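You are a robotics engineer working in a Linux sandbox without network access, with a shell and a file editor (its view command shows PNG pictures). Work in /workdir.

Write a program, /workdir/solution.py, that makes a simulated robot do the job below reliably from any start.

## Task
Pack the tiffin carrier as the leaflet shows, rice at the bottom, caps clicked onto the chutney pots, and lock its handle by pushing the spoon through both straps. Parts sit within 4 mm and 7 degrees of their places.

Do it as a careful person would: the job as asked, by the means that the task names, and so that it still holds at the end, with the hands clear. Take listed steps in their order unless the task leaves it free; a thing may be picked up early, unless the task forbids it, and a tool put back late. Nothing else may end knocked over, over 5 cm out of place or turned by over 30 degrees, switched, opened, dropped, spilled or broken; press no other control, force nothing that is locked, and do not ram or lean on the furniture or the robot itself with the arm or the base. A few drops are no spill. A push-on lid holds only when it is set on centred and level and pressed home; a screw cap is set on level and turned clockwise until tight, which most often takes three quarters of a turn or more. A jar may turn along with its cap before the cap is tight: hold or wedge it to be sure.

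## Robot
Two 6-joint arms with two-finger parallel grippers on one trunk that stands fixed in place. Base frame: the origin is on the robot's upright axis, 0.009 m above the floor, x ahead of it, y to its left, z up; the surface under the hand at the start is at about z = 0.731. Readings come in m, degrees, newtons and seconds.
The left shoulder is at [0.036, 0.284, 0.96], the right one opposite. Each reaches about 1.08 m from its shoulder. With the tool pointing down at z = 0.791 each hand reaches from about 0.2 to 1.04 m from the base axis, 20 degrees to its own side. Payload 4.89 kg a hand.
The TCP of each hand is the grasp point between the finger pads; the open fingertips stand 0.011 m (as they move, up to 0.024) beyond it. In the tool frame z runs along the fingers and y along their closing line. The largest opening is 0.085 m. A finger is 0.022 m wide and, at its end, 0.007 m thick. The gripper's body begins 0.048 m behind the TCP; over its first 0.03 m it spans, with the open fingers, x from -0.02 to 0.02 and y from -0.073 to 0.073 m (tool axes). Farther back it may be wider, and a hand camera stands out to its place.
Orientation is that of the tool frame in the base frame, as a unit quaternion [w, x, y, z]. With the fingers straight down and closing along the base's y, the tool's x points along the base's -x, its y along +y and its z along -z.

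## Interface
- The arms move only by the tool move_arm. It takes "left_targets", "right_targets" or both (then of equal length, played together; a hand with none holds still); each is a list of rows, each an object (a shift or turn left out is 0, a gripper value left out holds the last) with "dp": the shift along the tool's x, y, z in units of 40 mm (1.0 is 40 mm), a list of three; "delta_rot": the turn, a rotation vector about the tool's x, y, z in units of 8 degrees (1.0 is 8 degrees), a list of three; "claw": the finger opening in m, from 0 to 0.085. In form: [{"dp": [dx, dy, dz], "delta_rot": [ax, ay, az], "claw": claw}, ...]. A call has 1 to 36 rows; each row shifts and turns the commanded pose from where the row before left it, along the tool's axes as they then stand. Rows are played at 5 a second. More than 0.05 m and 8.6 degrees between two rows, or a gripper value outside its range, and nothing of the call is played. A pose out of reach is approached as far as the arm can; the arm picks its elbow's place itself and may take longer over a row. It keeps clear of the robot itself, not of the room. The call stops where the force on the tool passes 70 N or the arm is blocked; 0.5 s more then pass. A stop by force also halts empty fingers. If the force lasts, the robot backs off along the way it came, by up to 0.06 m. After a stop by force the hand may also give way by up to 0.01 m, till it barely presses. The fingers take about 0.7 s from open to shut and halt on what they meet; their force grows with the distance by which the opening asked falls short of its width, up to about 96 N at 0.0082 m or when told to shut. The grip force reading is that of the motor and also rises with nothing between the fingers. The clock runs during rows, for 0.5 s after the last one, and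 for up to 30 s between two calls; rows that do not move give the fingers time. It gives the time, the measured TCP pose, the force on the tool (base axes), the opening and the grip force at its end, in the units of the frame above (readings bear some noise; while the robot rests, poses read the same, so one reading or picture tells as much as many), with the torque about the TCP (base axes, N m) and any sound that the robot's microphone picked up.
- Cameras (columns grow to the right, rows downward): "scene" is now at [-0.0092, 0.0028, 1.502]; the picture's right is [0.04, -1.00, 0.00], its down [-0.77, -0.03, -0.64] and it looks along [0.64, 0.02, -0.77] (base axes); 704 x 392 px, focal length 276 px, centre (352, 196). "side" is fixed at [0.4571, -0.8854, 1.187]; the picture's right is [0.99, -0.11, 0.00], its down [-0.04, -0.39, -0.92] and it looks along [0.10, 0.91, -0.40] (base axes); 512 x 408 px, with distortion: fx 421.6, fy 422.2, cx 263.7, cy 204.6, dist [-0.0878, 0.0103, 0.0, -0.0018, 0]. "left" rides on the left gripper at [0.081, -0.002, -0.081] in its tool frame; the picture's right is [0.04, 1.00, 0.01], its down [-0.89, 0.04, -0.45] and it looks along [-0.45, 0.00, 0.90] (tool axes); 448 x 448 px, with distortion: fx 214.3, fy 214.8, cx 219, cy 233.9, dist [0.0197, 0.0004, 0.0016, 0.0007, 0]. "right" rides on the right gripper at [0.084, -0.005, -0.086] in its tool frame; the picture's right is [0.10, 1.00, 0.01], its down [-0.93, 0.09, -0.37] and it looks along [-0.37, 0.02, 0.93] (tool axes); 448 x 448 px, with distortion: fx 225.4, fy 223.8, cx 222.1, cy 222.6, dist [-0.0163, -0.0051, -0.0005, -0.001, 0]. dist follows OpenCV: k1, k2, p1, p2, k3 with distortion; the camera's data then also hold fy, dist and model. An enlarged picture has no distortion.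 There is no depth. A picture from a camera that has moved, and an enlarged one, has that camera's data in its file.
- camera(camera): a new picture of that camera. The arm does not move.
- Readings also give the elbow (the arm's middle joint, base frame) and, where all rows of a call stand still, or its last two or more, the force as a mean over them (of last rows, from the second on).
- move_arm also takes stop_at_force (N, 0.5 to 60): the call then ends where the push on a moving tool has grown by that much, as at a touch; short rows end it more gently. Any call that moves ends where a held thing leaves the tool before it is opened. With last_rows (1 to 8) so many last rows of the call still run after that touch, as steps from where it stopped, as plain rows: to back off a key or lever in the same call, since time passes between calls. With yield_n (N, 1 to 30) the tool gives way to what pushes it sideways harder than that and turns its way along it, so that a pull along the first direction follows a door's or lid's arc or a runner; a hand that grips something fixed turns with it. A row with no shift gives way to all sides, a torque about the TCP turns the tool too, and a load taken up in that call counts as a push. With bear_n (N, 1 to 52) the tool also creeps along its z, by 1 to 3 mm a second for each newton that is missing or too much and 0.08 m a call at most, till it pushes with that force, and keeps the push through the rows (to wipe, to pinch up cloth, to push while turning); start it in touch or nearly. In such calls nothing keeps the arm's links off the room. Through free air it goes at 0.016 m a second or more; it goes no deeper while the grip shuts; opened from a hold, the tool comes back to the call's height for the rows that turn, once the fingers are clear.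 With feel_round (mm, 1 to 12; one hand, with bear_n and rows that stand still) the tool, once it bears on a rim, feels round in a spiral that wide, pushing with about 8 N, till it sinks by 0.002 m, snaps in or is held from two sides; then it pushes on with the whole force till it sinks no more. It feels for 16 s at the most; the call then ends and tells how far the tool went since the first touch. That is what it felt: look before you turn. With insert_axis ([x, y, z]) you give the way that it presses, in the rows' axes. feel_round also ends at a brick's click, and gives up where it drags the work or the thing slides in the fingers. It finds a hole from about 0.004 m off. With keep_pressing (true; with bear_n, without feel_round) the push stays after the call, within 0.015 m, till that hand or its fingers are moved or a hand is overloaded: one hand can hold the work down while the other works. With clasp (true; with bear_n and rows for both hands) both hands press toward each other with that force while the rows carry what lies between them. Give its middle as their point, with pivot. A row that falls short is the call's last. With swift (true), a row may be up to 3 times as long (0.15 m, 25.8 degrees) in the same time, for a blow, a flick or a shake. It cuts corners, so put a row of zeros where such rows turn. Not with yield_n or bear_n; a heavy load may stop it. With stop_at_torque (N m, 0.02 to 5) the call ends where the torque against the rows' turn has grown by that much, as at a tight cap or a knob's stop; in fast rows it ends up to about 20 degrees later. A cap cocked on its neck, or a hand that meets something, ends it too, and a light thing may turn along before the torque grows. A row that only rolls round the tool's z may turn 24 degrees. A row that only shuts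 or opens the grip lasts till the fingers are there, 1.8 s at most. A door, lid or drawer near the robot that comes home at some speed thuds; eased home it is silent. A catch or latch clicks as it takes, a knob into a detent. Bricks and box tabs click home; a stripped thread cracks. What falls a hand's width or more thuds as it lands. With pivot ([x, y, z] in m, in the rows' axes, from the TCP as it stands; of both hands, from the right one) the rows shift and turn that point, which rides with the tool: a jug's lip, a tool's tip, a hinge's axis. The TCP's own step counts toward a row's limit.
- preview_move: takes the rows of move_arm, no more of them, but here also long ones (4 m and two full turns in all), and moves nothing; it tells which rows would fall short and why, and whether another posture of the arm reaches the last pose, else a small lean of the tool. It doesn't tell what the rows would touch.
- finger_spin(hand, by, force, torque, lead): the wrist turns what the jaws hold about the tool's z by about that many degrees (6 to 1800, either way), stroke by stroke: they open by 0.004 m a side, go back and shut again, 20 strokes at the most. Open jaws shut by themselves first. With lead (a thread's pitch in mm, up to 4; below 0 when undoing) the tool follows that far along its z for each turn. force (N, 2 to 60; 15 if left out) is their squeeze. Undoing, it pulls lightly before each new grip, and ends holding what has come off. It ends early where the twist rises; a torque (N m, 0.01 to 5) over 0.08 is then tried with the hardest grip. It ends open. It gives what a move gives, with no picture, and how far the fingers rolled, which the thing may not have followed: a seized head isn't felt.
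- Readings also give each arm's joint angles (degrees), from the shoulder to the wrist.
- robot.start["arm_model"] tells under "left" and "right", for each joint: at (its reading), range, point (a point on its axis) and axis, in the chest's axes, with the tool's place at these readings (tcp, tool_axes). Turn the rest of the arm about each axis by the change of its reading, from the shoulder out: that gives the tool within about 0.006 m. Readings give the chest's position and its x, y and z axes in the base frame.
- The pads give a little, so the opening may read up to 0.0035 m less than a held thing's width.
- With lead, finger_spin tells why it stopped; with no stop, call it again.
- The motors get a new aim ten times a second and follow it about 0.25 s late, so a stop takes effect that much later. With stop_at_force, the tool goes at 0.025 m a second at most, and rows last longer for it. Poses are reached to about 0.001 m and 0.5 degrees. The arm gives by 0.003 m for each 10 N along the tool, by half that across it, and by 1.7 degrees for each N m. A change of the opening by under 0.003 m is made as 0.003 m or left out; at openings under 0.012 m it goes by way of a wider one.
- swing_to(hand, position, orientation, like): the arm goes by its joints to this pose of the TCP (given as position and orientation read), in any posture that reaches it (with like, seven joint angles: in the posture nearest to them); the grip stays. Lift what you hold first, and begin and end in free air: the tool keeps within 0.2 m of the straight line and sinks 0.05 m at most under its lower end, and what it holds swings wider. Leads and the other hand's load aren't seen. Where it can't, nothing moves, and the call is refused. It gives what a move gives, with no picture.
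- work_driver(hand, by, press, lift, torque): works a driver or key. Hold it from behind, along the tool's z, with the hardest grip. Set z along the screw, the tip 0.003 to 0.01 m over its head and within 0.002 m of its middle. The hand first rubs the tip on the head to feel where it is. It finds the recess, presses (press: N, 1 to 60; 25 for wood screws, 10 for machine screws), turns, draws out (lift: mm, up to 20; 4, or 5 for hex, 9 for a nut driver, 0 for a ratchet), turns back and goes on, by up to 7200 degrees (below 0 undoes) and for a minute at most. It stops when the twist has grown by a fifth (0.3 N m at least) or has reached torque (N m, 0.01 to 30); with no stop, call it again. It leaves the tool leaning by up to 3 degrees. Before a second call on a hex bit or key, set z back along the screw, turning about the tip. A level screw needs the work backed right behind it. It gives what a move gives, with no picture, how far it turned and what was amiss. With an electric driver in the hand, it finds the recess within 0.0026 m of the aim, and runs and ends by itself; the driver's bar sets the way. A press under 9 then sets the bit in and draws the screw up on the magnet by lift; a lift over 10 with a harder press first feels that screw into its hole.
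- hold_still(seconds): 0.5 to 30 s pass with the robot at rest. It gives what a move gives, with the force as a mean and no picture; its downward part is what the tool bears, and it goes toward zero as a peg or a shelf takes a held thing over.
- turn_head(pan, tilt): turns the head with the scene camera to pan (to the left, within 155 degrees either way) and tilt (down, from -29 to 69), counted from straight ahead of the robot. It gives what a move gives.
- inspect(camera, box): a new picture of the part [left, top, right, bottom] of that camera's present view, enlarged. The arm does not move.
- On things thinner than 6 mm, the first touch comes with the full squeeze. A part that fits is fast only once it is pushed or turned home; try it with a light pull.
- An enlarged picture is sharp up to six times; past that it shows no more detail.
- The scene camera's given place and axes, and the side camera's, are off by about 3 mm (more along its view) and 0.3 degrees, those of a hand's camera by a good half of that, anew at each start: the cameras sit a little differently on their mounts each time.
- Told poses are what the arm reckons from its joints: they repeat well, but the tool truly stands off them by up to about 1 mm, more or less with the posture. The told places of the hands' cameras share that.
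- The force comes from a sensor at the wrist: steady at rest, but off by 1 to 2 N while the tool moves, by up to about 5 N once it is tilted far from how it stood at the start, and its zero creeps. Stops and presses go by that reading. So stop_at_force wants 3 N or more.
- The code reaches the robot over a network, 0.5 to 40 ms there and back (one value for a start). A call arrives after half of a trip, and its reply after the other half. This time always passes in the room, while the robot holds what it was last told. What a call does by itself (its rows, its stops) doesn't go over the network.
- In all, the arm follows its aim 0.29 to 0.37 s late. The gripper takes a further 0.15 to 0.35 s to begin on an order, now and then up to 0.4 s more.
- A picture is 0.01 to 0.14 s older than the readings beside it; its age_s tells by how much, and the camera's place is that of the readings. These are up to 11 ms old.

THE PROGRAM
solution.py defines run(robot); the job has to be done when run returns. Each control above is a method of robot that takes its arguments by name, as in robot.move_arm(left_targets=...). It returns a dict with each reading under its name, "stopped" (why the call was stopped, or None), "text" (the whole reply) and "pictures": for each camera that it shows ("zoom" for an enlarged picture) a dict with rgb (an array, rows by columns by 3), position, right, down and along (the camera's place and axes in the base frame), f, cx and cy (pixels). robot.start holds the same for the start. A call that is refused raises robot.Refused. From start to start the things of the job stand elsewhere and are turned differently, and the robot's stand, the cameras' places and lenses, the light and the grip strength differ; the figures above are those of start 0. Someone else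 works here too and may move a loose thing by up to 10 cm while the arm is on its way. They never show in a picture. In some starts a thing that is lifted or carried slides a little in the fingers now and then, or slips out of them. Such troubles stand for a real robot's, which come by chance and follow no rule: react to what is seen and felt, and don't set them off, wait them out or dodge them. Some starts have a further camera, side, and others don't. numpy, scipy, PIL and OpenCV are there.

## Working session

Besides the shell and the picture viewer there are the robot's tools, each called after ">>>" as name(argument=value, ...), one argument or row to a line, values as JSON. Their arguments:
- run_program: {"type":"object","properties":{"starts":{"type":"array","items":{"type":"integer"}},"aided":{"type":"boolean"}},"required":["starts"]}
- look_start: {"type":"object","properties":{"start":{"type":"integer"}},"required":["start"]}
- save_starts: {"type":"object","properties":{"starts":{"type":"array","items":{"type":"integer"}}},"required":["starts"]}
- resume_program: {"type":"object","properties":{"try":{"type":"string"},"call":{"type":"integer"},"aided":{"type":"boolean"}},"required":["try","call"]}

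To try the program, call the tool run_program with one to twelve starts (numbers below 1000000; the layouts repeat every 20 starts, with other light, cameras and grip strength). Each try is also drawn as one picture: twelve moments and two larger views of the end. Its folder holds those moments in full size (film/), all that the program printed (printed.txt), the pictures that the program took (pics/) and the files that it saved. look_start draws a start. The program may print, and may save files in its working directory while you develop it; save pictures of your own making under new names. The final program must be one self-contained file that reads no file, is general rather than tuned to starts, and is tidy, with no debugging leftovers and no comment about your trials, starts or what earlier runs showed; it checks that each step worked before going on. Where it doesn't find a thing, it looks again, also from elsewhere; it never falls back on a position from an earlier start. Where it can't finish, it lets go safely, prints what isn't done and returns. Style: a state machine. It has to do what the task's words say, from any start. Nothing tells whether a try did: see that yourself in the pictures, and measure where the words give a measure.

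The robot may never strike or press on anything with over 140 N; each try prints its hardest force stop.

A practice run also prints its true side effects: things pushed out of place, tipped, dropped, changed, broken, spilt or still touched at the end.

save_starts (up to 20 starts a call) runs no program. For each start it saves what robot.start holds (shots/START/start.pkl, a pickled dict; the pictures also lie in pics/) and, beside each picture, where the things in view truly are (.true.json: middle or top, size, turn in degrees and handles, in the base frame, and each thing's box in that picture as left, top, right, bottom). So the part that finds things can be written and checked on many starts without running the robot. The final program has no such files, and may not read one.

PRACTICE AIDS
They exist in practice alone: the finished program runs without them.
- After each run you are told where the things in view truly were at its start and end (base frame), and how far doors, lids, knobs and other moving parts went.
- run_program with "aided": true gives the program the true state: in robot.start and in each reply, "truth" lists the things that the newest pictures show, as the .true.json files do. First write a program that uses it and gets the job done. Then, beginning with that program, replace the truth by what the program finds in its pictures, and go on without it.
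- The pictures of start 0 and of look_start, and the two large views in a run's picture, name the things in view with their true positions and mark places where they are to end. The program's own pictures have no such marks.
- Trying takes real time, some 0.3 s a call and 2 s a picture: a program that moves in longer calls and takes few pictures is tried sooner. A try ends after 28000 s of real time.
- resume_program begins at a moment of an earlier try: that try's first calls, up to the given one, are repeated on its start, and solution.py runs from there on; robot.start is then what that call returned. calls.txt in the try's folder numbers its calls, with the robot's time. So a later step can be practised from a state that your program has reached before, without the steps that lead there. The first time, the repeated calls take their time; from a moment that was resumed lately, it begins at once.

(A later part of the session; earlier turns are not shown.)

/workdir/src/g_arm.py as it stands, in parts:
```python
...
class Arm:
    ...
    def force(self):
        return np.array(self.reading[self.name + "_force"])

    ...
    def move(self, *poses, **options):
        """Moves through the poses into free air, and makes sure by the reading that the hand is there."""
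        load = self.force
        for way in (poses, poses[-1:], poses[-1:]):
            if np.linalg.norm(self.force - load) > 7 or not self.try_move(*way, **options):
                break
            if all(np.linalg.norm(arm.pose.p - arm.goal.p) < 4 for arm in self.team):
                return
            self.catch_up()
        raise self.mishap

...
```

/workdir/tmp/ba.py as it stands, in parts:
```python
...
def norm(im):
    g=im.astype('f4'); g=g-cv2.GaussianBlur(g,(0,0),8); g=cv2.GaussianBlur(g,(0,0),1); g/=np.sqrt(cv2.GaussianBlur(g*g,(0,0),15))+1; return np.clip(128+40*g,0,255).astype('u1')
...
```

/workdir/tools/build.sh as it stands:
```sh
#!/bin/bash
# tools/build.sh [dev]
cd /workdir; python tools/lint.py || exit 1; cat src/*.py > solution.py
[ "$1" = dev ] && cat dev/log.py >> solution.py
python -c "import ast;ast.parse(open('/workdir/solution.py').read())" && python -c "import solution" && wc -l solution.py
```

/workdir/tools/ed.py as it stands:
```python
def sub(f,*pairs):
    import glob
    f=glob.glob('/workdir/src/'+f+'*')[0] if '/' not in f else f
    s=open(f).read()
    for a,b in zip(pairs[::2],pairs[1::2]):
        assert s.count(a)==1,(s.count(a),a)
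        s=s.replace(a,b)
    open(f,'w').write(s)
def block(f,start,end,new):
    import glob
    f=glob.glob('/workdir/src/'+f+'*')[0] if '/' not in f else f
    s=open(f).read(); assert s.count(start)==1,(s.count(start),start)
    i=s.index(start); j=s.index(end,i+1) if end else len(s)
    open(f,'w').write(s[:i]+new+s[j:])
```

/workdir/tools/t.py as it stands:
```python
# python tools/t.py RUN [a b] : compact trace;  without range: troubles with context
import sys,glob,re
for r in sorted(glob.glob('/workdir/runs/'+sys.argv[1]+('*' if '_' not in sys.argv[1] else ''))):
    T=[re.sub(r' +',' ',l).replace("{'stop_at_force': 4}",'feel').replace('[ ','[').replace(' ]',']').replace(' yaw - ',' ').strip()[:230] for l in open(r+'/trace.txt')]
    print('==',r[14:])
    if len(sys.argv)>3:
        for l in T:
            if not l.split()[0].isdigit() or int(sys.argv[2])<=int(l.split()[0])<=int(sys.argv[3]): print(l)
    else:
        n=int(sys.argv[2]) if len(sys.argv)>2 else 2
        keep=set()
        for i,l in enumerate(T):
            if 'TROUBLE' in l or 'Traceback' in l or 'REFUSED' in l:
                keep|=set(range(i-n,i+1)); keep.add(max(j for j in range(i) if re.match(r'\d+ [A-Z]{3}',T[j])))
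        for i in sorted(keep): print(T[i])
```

```bash
cd /workdir && python tools/t.py 051_start161 | cut -c1-170; grep -n -A14 "PRESS cap 1" runs/051_start161/trace.txt | cut -c1-150
```

```text
== 051_start161
431 PRESS cap 1
436 r {'bear_n': 35} [660.7 18.9 913.5] F [-2.3, -0.7, 35.0] w 0.0 g 58.3
437 r {'bear_n': 52} [661.1 18.9 912.1] F [-4.5, -1.6, 51.6] w 0.0 g 58.0 ['heard: snap']
438 !! TROUBLE the right arm did not get where it was sent
438 RECOVER cap 2
439 !! TROUBLE the right arm did not get where it was sent
484 PRESS cap 2
489 r {'bear_n': 35} [593.4 15.9 913.5] F [-3.9, -1.2, 34.3] w 0.0 g 57.7
490 r {'bear_n': 52} [593.4 16.1 912.1] F [-4.9, -2.4, 52.0] w 0.0 g 57.6 ['heard: snap']
491 !! TROUBLE the right arm did not get where it was sent
371: 431 PRESS cap 1 
372- 434     r {'stop_at_force': 3}  [659.4  18.3 914.3] F [-0.5, 0.1, 1.1] w 0.0 g 57.2 TOUCH 
373- 435     r {'bear_n': 20}  [660.3  18.8 913.9] F [-1.8, -0.8, 19.2] w 0.0 g 58.0  
374- 436     r {'bear_n': 35}  [660.7  18.9 913.5] F [-2.3, -0.7, 35.0] w 0.0 g 58.3  
375- 437     r {'bear_n': 52}  [661.1  18.9 912.1] F [-4.5, -1.6, 51.6] w 0.0 g 58.0  ['heard: snap']
376- 438 !! TROUBLE the right arm did not get where it was sent
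377- 438 RECOVER cap 2 
378- 439 !! TROUBLE the right arm did not get where it was sent
379- 439 RECOVER cap 2 
380- 441 LOOK cap 2 right
381- 445   #104 look cap q 0.94 [ 755.2 -300.1  754.7] d [10.5 -3.5 -5. ] yaw 0.1 tilt 15.9  | err [-1.1 -0.1  1.5] yaw - tilt* 16
382- 445 PLAN cap 2 
383- 445     cost 0.78 [ 761.7 -300.   777.4] yaw 0 pitch 15.9 roll -0.3 way [ 0.  0. 45.] cpu 0.3
384- 445 TAKE cap 2 right
385- 448   #105 take cap q 0.99 [ 755.9 -300.6  754.5] d [ 0.7 -0.5 -0.2] yaw 0.1 tilt 15.9  | err [-0.4 -0.6  1.3] yaw - tilt* 16
```

```bash
cd /workdir && for r in runs/02[78]_* runs/03[245]_* runs/049_* runs/051_*; do grep -h "snap" $r/trace.txt | sed -E "s/.*\{'([a-z_]+)': ([0-9]+).*/\2/" | tr '\n' '/' ; echo; done | sort | uniq -c; grep -l "didn't click" runs/*/trace.txt
cat > tmp/p.py <<'E'
import sys; sys.path.insert(0,'tools')
from ed import *
sub('g_','''        return np.array(self.reading[self.name + "_force"])''','''        return np.linalg.norm(self.reading[self.name + "_force"])''',
'''        load = self.force
''','''        most = self.force + 7
''','np.linalg.norm(self.force - load) > 7 or','self.force > most or')
E
python tmp/p.py; bash tools/build.sh dev
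```

```text
      1 
      5 20/
     21 20/20/
      3 20/35/
      2 20/4/
      2 35/
      6 35/20/
     13 35/35/
      2 35/52/
      2 4/20/
      1 52/35/
     10 52/52/
2254 solution.py
```

>>> run_program(
  starts=[162,163,164,165,166,167,168,169,140,142],
  aided=true,
)

```text
start 162: the program ran to its end; ended at 1218 s after 647 calls; force stops 0; side effects: none; picture: runs/052_start162/film.png
truly, at the start (base frame, m): lemon rice tin middle [0.495, 0.153, 0.768], turned 82.0 degrees; quartered tiffin tin middle [0.475, -0.233, 0.768], turned 64.0 degrees; green lined tiffin tin middle [0.668, 0.16, 0.768], turned 144.0 degrees; small idli middle [0.442, 0.345, 0.756], turned -31.0 degrees; small idli middle [0.527, 0.361, 0.75], turned -15.0 degrees; small idli middle [0.635, 0.369, 0.745], turned -146.0 degrees; small idli middle [0.727, 0.318, 0.756], turned 69.0 degrees; chutney pot middle [0.439, -0.348, 0.759], turned 17.0 degrees; laddu middle [0.58, 0.091, 0.761], turned 0.0 degrees; chutney pot middle [0.579, -0.336, 0.759], turned -58.0 degrees; laddu middle [0.573, -0.129, 0.761], turned -75.0 degrees; tiffin lid middle [0.642, -0.212, 0.754], turned -21.0 degrees; tiffin carrier handle middle [0.517, -0.04, 0.772], turned 105.0 degrees; long locking spoon middle [0.45, -0.019, 0.758], turned -93.0 degrees; blue pot cap middle [0.52, -0.345, 0.751], turned 137.0 degrees; blue pot cap middle [0.774, -0.371, 0.739], turned -42.0 degrees
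truly, at the end (base frame, m): lemon rice tin middle [0.631, -0.031, 0.772], turned 87.0 degrees; quartered tiffin tin middle [0.632, -0.032, 0.815], turned 87.0 degrees; green lined tiffin tin middle [0.632, -0.033, 0.858], turned 87.0 degrees; small idli middle [0.654, -0.058, 0.806], turned 19.0 degrees; small idli middle [0.601, -0.054, 0.806], turned 148.0 degrees; small idli middle [0.658, -0.006, 0.806], turned 180.0 degrees; small idli middle [0.606, -0.004, 0.806], turned 140.0 degrees; chutney pot middle [0.664, -0.034, 0.852], turned -30.0 degrees; laddu middle [0.633, 0.005, 0.854], turned -152.0 degrees; chutney pot middle [0.601, -0.032, 0.852], turned -105.0 degrees; laddu middle [0.63, -0.07, 0.854], turned 176.0 degrees; tiffin lid middle [0.632, -0.034, 0.886], turned -23.0 degrees; tiffin carrier handle middle [0.631, -0.032, 0.922], turned 87.0 degrees; long locking spoon middle [0.629, -0.048, 0.9], turned -93.0 degrees; blue pot cap middle [0.601, -0.032, 0.865], turned 118.0 degrees; blue pot cap middle [0.664, -0.034, 0.865], turned -30.0 degrees
idli 4: it doesn't sit right
The tiffin carrier is packed and locked.
real 1098 s, cpu 60 s, calls 648

start 163: the program ran to its end; ended at 1264 s after 660 calls; force stops 0; side effects: none; picture: runs/052_start163/film.png
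truly, at the start (base frame, m): lemon rice tin middle [0.48, 0.201, 0.774], turned -151.0 degrees; quartered tiffin tin middle [0.641, 0.242, 0.774], turned -109.0 degrees; green lined tiffin tin middle [0.511, -0.198, 0.774], turned 35.0 degrees; small idli middle [0.659, -0.3, 0.761], turned 7.0 degrees; small idli middle [0.473, 0.419, 0.749], turned 98.0 degrees; small idli middle [0.584, 0.422, 0.754], turned 77.0 degrees; small idli middle [0.723, 0.389, 0.752], turned 39.0 degrees; chutney pot middle [0.461, -0.324, 0.764], turned 85.0 degrees; laddu middle [0.56, 0.111, 0.766], turned 169.0 degrees; chutney pot middle [0.406, 0.358, 0.764], turned 147.0 degrees; laddu middle [0.397, 0.034, 0.755], turned -111.0 degrees; tiffin lid middle [0.673, -0.174, 0.759], turned 82.0 degrees; tiffin carrier handle middle [0.508, 0.005, 0.778], turned -89.0 degrees; long locking spoon middle [0.462, 0.012, 0.763], turned -87.0 degrees; blue pot cap middle [0.574, -0.293, 0.756], turned 33.0 degrees; blue pot cap middle [0.797, -0.379, 0.744], turned -91.0 degrees
truly, at the end (base frame, m): lemon rice tin middle [0.645, 0.031, 0.777], turned -84.0 degrees; quartered tiffin tin middle [0.645, 0.031, 0.821], turned -85.0 degrees; green lined tiffin tin middle [0.644, 0.031, 0.864], turned 96.0 degrees; small idli middle [0.67, 0.06, 0.812], turned 100.0 degrees; small idli middle [0.672, 0.009, 0.812], turned 153.0 degrees; small idli middle [0.614, 0.053, 0.812], turned 152.0 degrees; small idli middle [0.621, 0.002, 0.812], turned -97.0 degrees; chutney pot middle [0.675, 0.034, 0.859], turned 31.0 degrees; laddu middle [0.64, 0.072, 0.861], turned -49.0 degrees; chutney pot middle [0.611, 0.027, 0.859], turned 179.0 degrees; laddu middle [0.648, -0.009, 0.861],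 turned -16.0 degrees; tiffin lid middle [0.643, 0.031, 0.893], turned 90.0 degrees; tiffin carrier handle middle [0.644, 0.03, 0.93], turned -85.0 degrees; long locking spoon middle [0.646, 0.013, 0.908], turned -85.0 degrees; blue pot cap middle [0.611, 0.027, 0.872], turned 84.0 degrees; blue pot cap middle [0.675, 0.034, 0.872], turned -70.0 degrees
The tiffin carrier is packed and locked.
real 1158 s, cpu 58 s, calls 661

start 164: the program ran to its end; ended at 1427 s after 741 calls; force stops 0; side effects: none; picture: runs/052_start164/film.png
truly, at the start (base frame, m): lemon rice tin middle [0.57, 0.215, 0.777], turned -141.0 degrees; quartered tiffin tin middle [0.521, -0.196, 0.777], turned -20.0 degrees; green lined tiffin tin middle [0.747, 0.207, 0.777], turned -19.0 degrees; small idli middle [0.509, 0.352, 0.764], turned 118.0 degrees; small idli middle [0.636, 0.413, 0.757], turned 74.0 degrees; small idli middle [0.705, 0.381, 0.764], turned -6.0 degrees; small idli middle [0.821, 0.31, 0.764], turned -93.0 degrees; chutney pot middle [0.467, -0.305, 0.767], turned -5.0 degrees; laddu middle [0.584, 0.323, 0.769], turned 13.0 degrees; chutney pot middle [0.626, -0.362, 0.767], turned 163.0 degrees; laddu middle [0.614, -0.068, 0.769], turned -96.0 degrees; tiffin lid middle [0.687, -0.224, 0.762], turned -166.0 degrees; tiffin carrier handle middle [0.566, -0.007, 0.781], turned 74.0 degrees; long locking spoon middle [0.506, 0.026, 0.767], turned -91.0 degrees; blue pot cap middle [0.547, -0.303, 0.759], turned -21.0 degrees; blue pot cap middle [0.706, -0.359, 0.759], turned -122.0 degrees
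truly, at the end (base frame, m): lemon rice tin middle [0.698, 0.006, 0.781], turned -96.0 degrees; quartered tiffin tin middle [0.699, 0.007, 0.825], turned -96.0 degrees; green lined tiffin tin middle [0.699, 0.007, 0.869], turned -96.0 degrees; small idli middle [0.722, -0.021, 0.816], turned -171.0 degrees; small idli middle [0.669, -0.015, 0.816], turned -109.0 degrees; small idli middle [0.73, 0.03, 0.816], turned 77.0 degrees; small idli middle [0.674, 0.037, 0.816], turned -53.0 degrees; chutney pot middle [0.731, 0.004, 0.863], turned 93.0 degrees; laddu middle [0.703, 0.047, 0.866], turned 20.0 degrees; chutney pot middle [0.666, 0.011, 0.863], turned -113.0 degrees; laddu middle [0.694, -0.034, 0.866], turned 169.0 degrees; tiffin lid middle [0.699, 0.007, 0.899], turned -143.0 degrees; tiffin carrier handle middle [0.698, 0.005, 0.936], turned 84.0 degrees; long locking spoon middle [0.697, -0.013, 0.913], turned -96.0 degrees; blue pot cap middle [0.666, 0.011, 0.877], turned -13.0 degrees; blue pot cap middle [0.731, 0.004, 0.877], turned -113.0 degrees
rice tin: it slipped
rice tin: it was set aside for a better grip
spoon: it doesn't sit right
The tiffin carrier is packed and locked.
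real 1278 s, cpu 62 s, calls 742

start 165: the program ran to its end; ended at 1251 s after 680 calls; force stops 0; side effects: none; picture: runs/052_start165/film.png
truly, at the start (base frame, m): lemon rice tin middle [0.478, -0.23, 0.771], turned -167.0 degrees; quartered tiffin tin middle [0.69, 0.156, 0.771], turned -160.0 degrees; green lined tiffin tin middle [0.521, 0.187, 0.771], turned 151.0 degrees; small idli middle [0.46, 0.279, 0.758], turned -97.0 degrees; small idli middle [0.581, 0.378, 0.748], turned -90.0 degrees; small idli middle [0.65, 0.372, 0.747], turned 112.0 degrees; small idli middle [0.8, 0.289, 0.751], turned -110.0 degrees; chutney pot middle [0.434, -0.382, 0.761], turned 151.0 degrees; laddu middle [0.582, 0.078, 0.763], turned -25.0 degrees; chutney pot middle [0.593, -0.386, 0.761], turned 23.0 degrees; laddu middle [0.554, -0.15, 0.763], turned -151.0 degrees; tiffin lid middle [0.639, -0.237, 0.756], turned -1.0 degrees; tiffin carrier handle middle [0.509, -0.052, 0.775], turned 80.0 degrees; long locking spoon middle [0.464, -0.021, 0.761], turned -96.0 degrees; blue pot cap middle [0.5, -0.341, 0.753], turned -93.0 degrees; blue pot cap middle [0.766, -0.412, 0.741], turned -167.0 degrees
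truly, at the end (base frame, m): lemon rice tin middle [0.653, -0.037, 0.775], turned -95.0 degrees; quartered tiffin tin middle [0.654, -0.037, 0.819], turned -95.0 degrees; green lined tiffin tin middle [0.653, -0.038, 0.863], turned 85.0 degrees; small idli middle [0.679, -0.065, 0.81], turned -77.0 degrees; small idli middle [0.63, -0.009, 0.81], turned -49.0 degrees; small idli middle [0.683, -0.012, 0.81], turned 78.0 degrees; small idli middle [0.626, -0.06, 0.81], turned 155.0 degrees; chutney pot middle [0.621, -0.036, 0.857], turned 115.0 degrees; laddu middle [0.657, 0.003, 0.86], turned 148.0 degrees; chutney pot middle [0.685, -0.042, 0.857], turned 94.0 degrees; laddu middle [0.649, -0.078, 0.86], turned -67.0 degrees; tiffin lid middle [0.654, -0.039, 0.892], turned 8.0 degrees; tiffin carrier handle middle [0.653, -0.037, 0.929], turned 85.0 degrees; long locking spoon middle [0.65, -0.056, 0.907], turned -95.0 degrees; blue pot cap middle [0.621, -0.036, 0.87], turned -68.0 degrees; blue pot cap middle [0.685, -0.042, 0.87], turned -109.0 degrees
The tiffin carrier is packed and locked.
real 1141 s, cpu 62 s, calls 681

start 166: the program ran to its end; ended at 1211 s after 655 calls; force stops 0; side effects: none; picture: runs/052_start166/film.png
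truly, at the start (base frame, m): lemon rice tin middle [0.552, -0.161, 0.781], turned 86.0 degrees; quartered tiffin tin middle [0.733, 0.249, 0.781], turned -160.0 degrees; green lined tiffin tin middle [0.558, 0.243, 0.781], turned -35.0 degrees; small idli middle [0.631, 0.431, 0.759], turned 143.0 degrees; small idli middle [0.483, 0.35, 0.768], turned -149.0 degrees; small idli middle [0.787, 0.368, 0.768], turned -2.0 degrees; small idli middle [0.772, 0.435, 0.756], turned 103.0 degrees; chutney pot middle [0.516, -0.282, 0.771], turned 149.0 degrees; laddu middle [0.659, 0.115, 0.773], turned -91.0 degrees; chutney pot middle [0.695, -0.337, 0.771], turned 130.0 degrees; laddu middle [0.621, -0.072, 0.773], turned -172.0 degrees; tiffin lid middle [0.711, -0.177, 0.766], turned 114.0 degrees; tiffin carrier handle middle [0.591, 0.045, 0.785], turned 90.0 degrees; long locking spoon middle [0.516, 0.028, 0.77], turned -88.0 degrees; blue pot cap middle [0.589, -0.282, 0.763], turned 75.0 degrees; blue pot cap middle [0.896, -0.221, 0.751], turned 75.0 degrees
truly, at the end (base frame, m): lemon rice tin middle [0.71, 0.027, 0.785], turned 88.0 degrees; quartered tiffin tin middle [0.711, 0.026, 0.829], turned -92.0 degrees; green lined tiffin tin middle [0.711, 0.025, 0.873], turned -92.0 degrees; small idli middle [0.682, 0.0, 0.82], turned -81.0 degrees; small idli middle [0.737, -0.001, 0.82], turned 88.0 degrees; small idli middle [0.74, 0.052, 0.82], turned 103.0 degrees; small idli middle [0.684, 0.053, 0.82], turned 148.0 degrees; chutney pot middle [0.744, 0.025, 0.867], turned 118.0 degrees; laddu middle [0.712, 0.065, 0.87], turned 58.0 degrees; chutney pot middle [0.68, 0.026, 0.867], turned -155.0 degrees; laddu middle [0.709, -0.016, 0.87],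 turned 22.0 degrees; tiffin lid middle [0.712, 0.026, 0.902], turned 127.0 degrees; tiffin carrier handle middle [0.71, 0.025, 0.94], turned 89.0 degrees; long locking spoon middle [0.709, 0.009, 0.917], turned -91.0 degrees; blue pot cap middle [0.68, 0.026, 0.88], turned 73.0 degrees; blue pot cap middle [0.744, 0.025, 0.88], turned -136.0 degrees
The tiffin carrier is packed and locked.
real 1081 s, cpu 60 s, calls 656

start 167: the program ran to its end; ended at 1377 s after 720 calls; force stops 0; side effects: none; picture: runs/052_start167/film.png
truly, at the start (base frame, m): lemon rice tin middle [0.668, 0.177, 0.772], turned 48.0 degrees; quartered tiffin tin middle [0.538, -0.248, 0.772], turned -88.0 degrees; green lined tiffin tin middle [0.5, 0.172, 0.772], turned 95.0 degrees; small idli middle [0.742, 0.369, 0.758], turned 52.0 degrees; small idli middle [0.607, 0.345, 0.758], turned -39.0 degrees; small idli middle [0.45, 0.336, 0.758], turned -90.0 degrees; small idli middle [0.496, -0.352, 0.758], turned 84.0 degrees; chutney pot middle [0.579, 0.293, 0.761], turned 8.0 degrees; laddu middle [0.584, 0.076, 0.764], turned -22.0 degrees; chutney pot middle [0.708, -0.352, 0.761], turned 81.0 degrees; laddu middle [0.61, -0.113, 0.764], turned 94.0 degrees; tiffin lid middle [0.721, -0.229, 0.756], turned -24.0 degrees; tiffin carrier handle middle [0.534, -0.027, 0.776], turned 109.0 degrees; long locking spoon middle [0.487, -0.035, 0.761], turned -82.0 degrees; blue pot cap middle [0.556, -0.379, 0.753], turned 20.0 degrees; blue pot cap middle [0.876, -0.273, 0.741], turned 13.0 degrees
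truly, at the end (base frame, m): lemon rice tin middle [0.681, -0.026, 0.776], turned 93.0 degrees; quartered tiffin tin middle [0.681, -0.025, 0.822], turned -87.0 degrees; green lined tiffin tin middle [0.679, -0.025, 0.867], turned 92.0 degrees; small idli middle [0.707, 0.005, 0.813], turned 37.0 degrees; small idli middle [0.653, -0.054, 0.813], turned -39.0 degrees; small idli middle [0.708, -0.05, 0.813], turned -125.0 degrees; small idli middle [0.65, 0.001, 0.813], turned 57.0 degrees; chutney pot middle [0.644, -0.026, 0.861], turned -62.0 degrees; laddu middle [0.681, -0.067, 0.864], turned -20.0 degrees; chutney pot middle [0.713, -0.025, 0.861], turned 143.0 degrees; laddu middle [0.677, 0.016, 0.864], turned 155.0 degrees; tiffin lid middle [0.68, -0.026, 0.898], turned -6.0 degrees; tiffin carrier handle middle [0.68, -0.026, 0.937], turned 92.0 degrees; long locking spoon middle [0.68, -0.046, 0.913], turned -87.0 degrees; blue pot cap middle [0.644, -0.026, 0.875], turned -12.0 degrees; blue pot cap middle [0.713, -0.025, 0.875], turned 122.0 degrees
cap 2: it finds nothing to rest on
cap 2: it finds nothing to rest on
cap 2: it finds nothing to rest on
cap 2: it was set aside for a better grip
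The tiffin carrier is packed and locked.
real 1270 s, cpu 63 s, calls 721

start 168: the program ran to its end; ended at 1213 s after 650 calls; force stops 0; side effects: none; picture: runs/052_start168/film.png
truly, at the start (base frame, m): lemon rice tin middle [0.457, -0.111, 0.78], turned 111.0 degrees; quartered tiffin tin middle [0.419, 0.287, 0.78], turned -82.0 degrees; green lined tiffin tin middle [0.62, 0.332, 0.78], turned 129.0 degrees; small idli middle [0.437, 0.509, 0.756], turned -81.0 degrees; small idli middle [0.5, 0.474, 0.767], turned -115.0 degrees; small idli middle [0.615, 0.516, 0.756], turned -40.0 degrees; small idli middle [0.437, -0.269, 0.767], turned -30.0 degrees; chutney pot middle [0.421, 0.411, 0.77], turned 77.0 degrees; laddu middle [0.554, 0.204, 0.772], turned -47.0 degrees; chutney pot middle [0.625, -0.204, 0.77], turned -133.0 degrees; laddu middle [0.552, 0.009, 0.772], turned -86.0 degrees; tiffin lid middle [0.621, -0.068, 0.765], turned -53.0 degrees; tiffin carrier handle middle [0.471, 0.087, 0.784], turned -83.0 degrees; long locking spoon middle [0.417, 0.097, 0.77], turned -86.0 degrees; blue pot cap middle [0.505, -0.22, 0.762], turned -160.0 degrees; blue pot cap middle [0.69, -0.317, 0.751], turned -21.0 degrees
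truly, at the end (base frame, m): lemon rice tin middle [0.604, 0.112, 0.784], turned 94.0 degrees; quartered tiffin tin middle [0.605, 0.111, 0.827], turned -86.0 degrees; green lined tiffin tin middle [0.605, 0.111, 0.871], turned 94.0 degrees; small idli middle [0.577, 0.136, 0.819], turned 150.0 degrees; small idli middle [0.631, 0.139, 0.819], turned -160.0 degrees; small idli middle [0.58, 0.082, 0.819], turned -85.0 degrees; small idli middle [0.632, 0.088, 0.819], turned 110.0 degrees; chutney pot middle [0.574, 0.109, 0.865], turned 124.0 degrees; laddu middle [0.604, 0.152, 0.867], turned 105.0 degrees; chutney pot middle [0.638, 0.112, 0.865], turned 155.0 degrees; laddu middle [0.61, 0.07, 0.867], turned 97.0 degrees; tiffin lid middle [0.606, 0.111, 0.9], turned -34.0 degrees; tiffin carrier handle middle [0.605, 0.112, 0.936], turned -86.0 degrees; long locking spoon middle [0.606, 0.093, 0.914], turned -87.0 degrees; blue pot cap middle [0.574, 0.109, 0.878], turned -158.0 degrees; blue pot cap middle [0.638, 0.112, 0.878], turned 27.0 degrees
The tiffin carrier is packed and locked.
real 1082 s, cpu 60 s, calls 651

start 169: the program ran to its end; ended at 1399 s after 725 calls; force stops 0; side effects: none; picture: runs/052_start169/film.png
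truly, at the start (base frame, m): lemon rice tin middle [0.668, 0.2, 0.776], turned -122.0 degrees; quartered tiffin tin middle [0.61, -0.234, 0.776], turned 163.0 degrees; green lined tiffin tin middle [0.831, 0.16, 0.776], turned -172.0 degrees; small idli middle [0.639, 0.365, 0.762], turned 137.0 degrees; small idli middle [0.798, 0.281, 0.762], turned 35.0 degrees; small idli middle [0.751, 0.346, 0.762], turned 59.0 degrees; small idli middle [0.578, -0.34, 0.762], turned -49.0 degrees; chutney pot middle [0.88, 0.331, 0.765], turned 35.0 degrees; laddu middle [0.716, 0.071, 0.768], turned -99.0 degrees; chutney pot middle [0.731, -0.396, 0.765], turned -110.0 degrees; laddu middle [0.707, -0.125, 0.768], turned -119.0 degrees; tiffin lid middle [0.802, -0.258, 0.76], turned 147.0 degrees; tiffin carrier handle middle [0.668, 0.032, 0.78], turned -75.0 degrees; long locking spoon middle [0.601, -0.023, 0.765], turned -94.0 degrees; blue pot cap middle [0.643, -0.39, 0.757], turned 178.0 degrees; blue pot cap middle [0.926, -0.359, 0.745], turned 169.0 degrees
truly, at the end (base frame, m): lemon rice tin middle [0.803, -0.04, 0.78], turned -96.0 degrees; quartered tiffin tin middle [0.804, -0.038, 0.826], turned 84.0 degrees; green lined tiffin tin middle [0.804, -0.038, 0.871], turned -96.0 degrees; small idli middle [0.829, -0.067, 0.817], turned 125.0 degrees; small idli middle [0.834, -0.014, 0.817], turned 9.0 degrees; small idli middle [0.782, -0.009, 0.817], turned 107.0 degrees; small idli middle [0.776, -0.061, 0.817], turned -75.0 degrees; chutney pot middle [0.77, -0.033, 0.865], turned -121.0 degrees; laddu middle [0.8, -0.079, 0.868], turned 149.0 degrees; chutney pot middle [0.838, -0.041, 0.865], turned -161.0 degrees; laddu middle [0.809, 0.004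, 0.868], turned -125.0 degrees; tiffin lid middle [0.805, -0.038, 0.902], turned 156.0 degrees; tiffin carrier handle middle [0.803, -0.04, 0.94], turned -96.0 degrees; long locking spoon middle [0.802, -0.06, 0.917], turned -96.0 degrees; blue pot cap middle [0.77, -0.033, 0.879], turned -68.0 degrees; blue pot cap middle [0.838, -0.041, 0.879], turned 148.0 degrees
idli 4: it has moved
green tin: it doesn't sit right
The tiffin carrier is packed and locked.
real 1282 s, cpu 64 s, calls 726

start 140: the program ran to its end; ended at 1304 s after 668 calls; force stops 0; side effects: none; picture: runs/052_start140/film.png
truly, at the start (base frame, m): lemon rice tin middle [0.543, 0.198, 0.765], turned 90.0 degrees; quartered tiffin tin middle [0.547, -0.186, 0.765], turned 28.0 degrees; green lined tiffin tin middle [0.72, 0.208, 0.765], turned 128.0 degrees; small idli middle [0.508, -0.338, 0.753], turned -135.0 degrees; small idli middle [0.495, 0.426, 0.742], turned -145.0 degrees; small idli middle [0.628, 0.366, 0.753], turned -174.0 degrees; small idli middle [0.793, 0.386, 0.745], turned 46.0 degrees; chutney pot middle [0.681, 0.393, 0.756], turned 78.0 degrees; laddu middle [0.62, 0.147, 0.758], turned 24.0 degrees; chutney pot middle [0.681, -0.282, 0.756], turned -163.0 degrees; laddu middle [0.646, -0.072, 0.758], turned -7.0 degrees; tiffin lid middle [0.711, -0.173, 0.751], turned -32.0 degrees; tiffin carrier handle middle [0.578, 0.012, 0.77], turned -68.0 degrees; long locking spoon middle [0.511, 0.02, 0.755], turned -88.0 degrees; blue pot cap middle [0.616, -0.292, 0.748], turned 21.0 degrees; blue pot cap middle [0.802, -0.325, 0.744], turned -15.0 degrees
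truly, at the end (base frame, m): lemon rice tin middle [0.697, 0.032, 0.769], turned 92.0 degrees; quartered tiffin tin middle [0.697, 0.031, 0.812], turned 92.0 degrees; green lined tiffin tin middle [0.696, 0.029, 0.855], turned 92.0 degrees; small idli middle [0.722, 0.059, 0.804], turned 90.0 degrees; small idli middle [0.669, 0.056, 0.804], turned -97.0 degrees; small idli middle [0.723, 0.008, 0.804], turned -84.0 degrees; small idli middle [0.673, 0.002, 0.804], turned -79.0 degrees; chutney pot middle [0.663, 0.028, 0.849], turned 140.0 degrees; laddu middle [0.698, -0.01, 0.852], turned 11.0 degrees; chutney pot middle [0.726, 0.03, 0.849], turned -87.0 degrees; laddu middle [0.694, 0.068, 0.852], turned -22.0 degrees; tiffin lid middle [0.695, 0.029, 0.883], turned -15.0 degrees; tiffin carrier handle middle [0.697, 0.032, 0.92], turned 92.0 degrees; long locking spoon middle [0.698, 0.013, 0.898], turned -87.0 degrees; blue pot cap middle [0.726, 0.03, 0.862], turned 9.0 degrees; blue pot cap middle [0.663, 0.028, 0.862], turned 18.0 degrees
The tiffin carrier is packed and locked.
real 1195 s, cpu 60 s, calls 669

start 142: the program ran to its end; ended at 1242 s after 677 calls; force stops 0; side effects: none; picture: runs/052_start142/film.png
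truly, at the start (base frame, m): lemon rice tin middle [0.495, 0.153, 0.768], turned 82.0 degrees; quartered tiffin tin middle [0.475, -0.233, 0.768], turned 64.0 degrees; green lined tiffin tin middle [0.668, 0.16, 0.768], turned 144.0 degrees; small idli middle [0.442, 0.345, 0.756], turned -31.0 degrees; small idli middle [0.527, 0.361, 0.75], turned -15.0 degrees; small idli middle [0.635, 0.369, 0.745], turned -146.0 degrees; small idli middle [0.727, 0.318, 0.756], turned 69.0 degrees; chutney pot middle [0.439, -0.348, 0.759], turned 17.0 degrees; laddu middle [0.58, 0.091, 0.761], turned 0.0 degrees; chutney pot middle [0.579, -0.336, 0.759], turned -58.0 degrees; laddu middle [0.573, -0.129, 0.761], turned -75.0 degrees; tiffin lid middle [0.642, -0.212, 0.754], turned -21.0 degrees; tiffin carrier handle middle [0.517, -0.04, 0.772], turned 105.0 degrees; long locking spoon middle [0.45, -0.019, 0.758], turned -93.0 degrees; blue pot cap middle [0.52, -0.345, 0.751], turned 137.0 degrees; blue pot cap middle [0.774, -0.371, 0.739], turned -42.0 degrees
truly, at the end (base frame, m): lemon rice tin middle [0.632, -0.03, 0.772], turned 87.0 degrees; quartered tiffin tin middle [0.632, -0.031, 0.815], turned 88.0 degrees; green lined tiffin tin middle [0.632, -0.029, 0.858], turned 87.0 degrees; small idli middle [0.657, -0.008, 0.806], turned -79.0 degrees; small idli middle [0.603, -0.053, 0.806], turned 151.0 degrees; small idli middle [0.655, -0.056, 0.806], turned -116.0 degrees; small idli middle [0.607, -0.004, 0.806], turned 163.0 degrees; chutney pot middle [0.663, -0.031, 0.852], turned -47.0 degrees; laddu middle [0.632, -0.069, 0.854], turned -19.0 degrees; chutney pot middle [0.599, -0.028, 0.852], turned -103.0 degrees; laddu middle [0.635, 0.01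, 0.854], turned -3.0 degrees; tiffin lid middle [0.632, -0.03, 0.886], turned -24.0 degrees; tiffin carrier handle middle [0.631, -0.03, 0.922], turned 87.0 degrees; long locking spoon middle [0.631, -0.048, 0.9], turned -93.0 degrees; blue pot cap middle [0.599, -0.028, 0.865], turned -61.0 degrees; blue pot cap middle [0.663, -0.031, 0.865], turned -30.0 degrees
handle: it slipped
The tiffin carrier is packed and locked.
real 1126 s, cpu 62 s, calls 678
```

```bash
cd /workdir && cp -r src tmp/src052; for s in 162 164 167 169; do python tools/t.py 052_start$s | cut -c1-190; done; cat tools/k.py | head -30
```

```text
== 052_start162
274 CHECK idli 4
278 #61 remeasure straps q 0.90 [631.7 -30.7 744.7] d [0.2 -0.2 0.] yaw 87.3 tilt 0.0
278 #62 check idli q 0.64 [600.4 -54.1 795.1] d [-4. 1.7 -0.] yaw -138.2 tilt 0.0 | err [-0.6 -0.1 -0.4] tilt* 0
278 !! TROUBLE it doesn't sit right
== 052_start164
60 TAKE rice tin left
71 l {'stop_at_force': 9} [530.8 264.1 853.9] F [0.0, 0.0, 0.0] w 0.0 g 17.2 stopped in row 10 (left hand): the held thing left the tool; the commanded pose is now the measured one
71 r {'stop_at_force': 9} [605.2 161.1 855.2] F [-0.2, 0.7, -4.9] w 5.5 g 21.0 stopped in row 10 (left hand): the held thing left the tool; the commanded pose is now the measured one
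71 !! TROUBLE it slipped
75 SET_ASIDE rice tin
82 l [525.8 256.5 1020.6] F [0.4, -0.1, 0.3] w 14.0 g 0.1
82 r [597.4 155.8 1022.9] F [0.1, 0.3, -1.6] w 14.0 g 0.0
84 !! TROUBLE it was set aside for a better grip
697 CHECK spoon
701 #170 remeasure seated handle q 0.55 [698.3 5.1 908.3] d [-0.7 2.7 -0.] yaw 83.8 tilt 0.0
701 #171 check spoon q 0.72 [697.4 -16.5 911.1] d [1. -4.2 -1.6] yaw -95.8 tilt 0.0 | err [0.4 -0.5 1.1] yaw -0.8 tilt* 0
701 !! TROUBLE it doesn't sit right
== 052_start167
450 PLACE cap 2
454 #108 measure_load cap q 0.95 [645.5 -26.2 902.4] d [-0.2 -0.1 -0.1] yaw 47.9 tilt 0.3 | err [-0.5 -0.1 0.4] tilt* 1
456 r feel [645.9 -26.1 887.2] F [-0.4, -0.4, 3.7] w 52.0 g 4.4
456 !! TROUBLE it finds nothing to rest on
464 PLACE cap 2
468 #112 measure_load cap q 0.86 [644.1 -26.3 904.1] d [-0.4 0.2 -0.1] yaw 47.8 tilt 0.8 | err [0.1 -0.3 -0.9] tilt* 1
470 r feel [644.7 -26.1 883.1] F [-0.1, -0.3, 3.7] w 51.7 g 4.2
470 !! TROUBLE it finds nothing to rest on
478 PLACE cap 2
482 #116 measure_load cap q 0.92 [643.2 -26.5 904.3] d [-0. 0.2 0.1] yaw 47.8 tilt 0.8 | err [0.1 0.5 -0.7] tilt* 1
484 r feel [643.1 -26.5 878.1] F [2.3, 0.0, 2.8] w 51.7 g 3.8
484 !! TROUBLE it finds nothing to rest on
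487 SET_ASIDE cap 2
491 r feel [513.2 146.4 768.6] F [0.2, -0.8, 0.8] w 51.7 g 3.7 TOUCH
492 r claw 55.6 [513.2 146.4 768.7] F [-0.2, -0.7, 0.7] w 56.1 g 0.1
493 !! TROUBLE it was set aside for a better grip
== 052_start169
247 TAKE idli 4 right
250 #54 take idli q 0.00 [577.4 -339.8 751.9] d [0. 0. 0.] yaw 0.0 tilt 0.0 | err [-68.6 -20.8 1.4] tilt* 0
250 !! TROUBLE it has moved
330 CHECK green tin
334 #76 check green tin q 0.85 [800.5 -38. 847.4] d [-2.9 0.6 1.2] yaw 84.3 tilt 1.9 | err [-0.6 -0.1 -0.6] yaw 0.3 tilt* 2
334 !! TROUBLE it doesn't sit right
# python tools/k.py RUNGLOB : true positions of the stack (along, across straps; vs. first frame pose) whenever they change
import sys; sys.path.insert(0,'/workdir/tools')
from d import *
np.set_printoptions(precision=1)
for r in sorted(glob.glob('/workdir/runs/'+sys.argv[1]+'*')):
    L=pickle.load(open(r+'/log.pkl','rb')); fr=None; last={}; print(r[14:]); cur=''
    for n,F in enumerate(L[1]):
        if F['kind']=='frame': fr=Pose(*F['pose'])
        if not fr: continue
        if F['who']=='take': cur=F['kind']
        now={kind_of(t['name']).name[:5]:(fr.inverse()@tpose(t).p)[:2] for t in F['truth'] or [] if kind_of(t['name']) in (*TINS,LID,HANDLE) and t['size'][0]<.26 and apart(tpose(t).p,fr.p)<9 and tpose(t).p[2]<fr.p[2]+170}
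        if F['kind']=='straps' and F['quality']>.5: now['strap']=(fr.inverse()@F['pose'][0])[:2]
        ch=[k for k in now if k not in last or apart(now[k],last[k])>1]
        if ch: print('  #%d %s(%s)'%(n,F['who'][:5],cur),*['%s %s'%(k,now[k]) for k in ch]); last.update({k:now[k] for k in ch})
```

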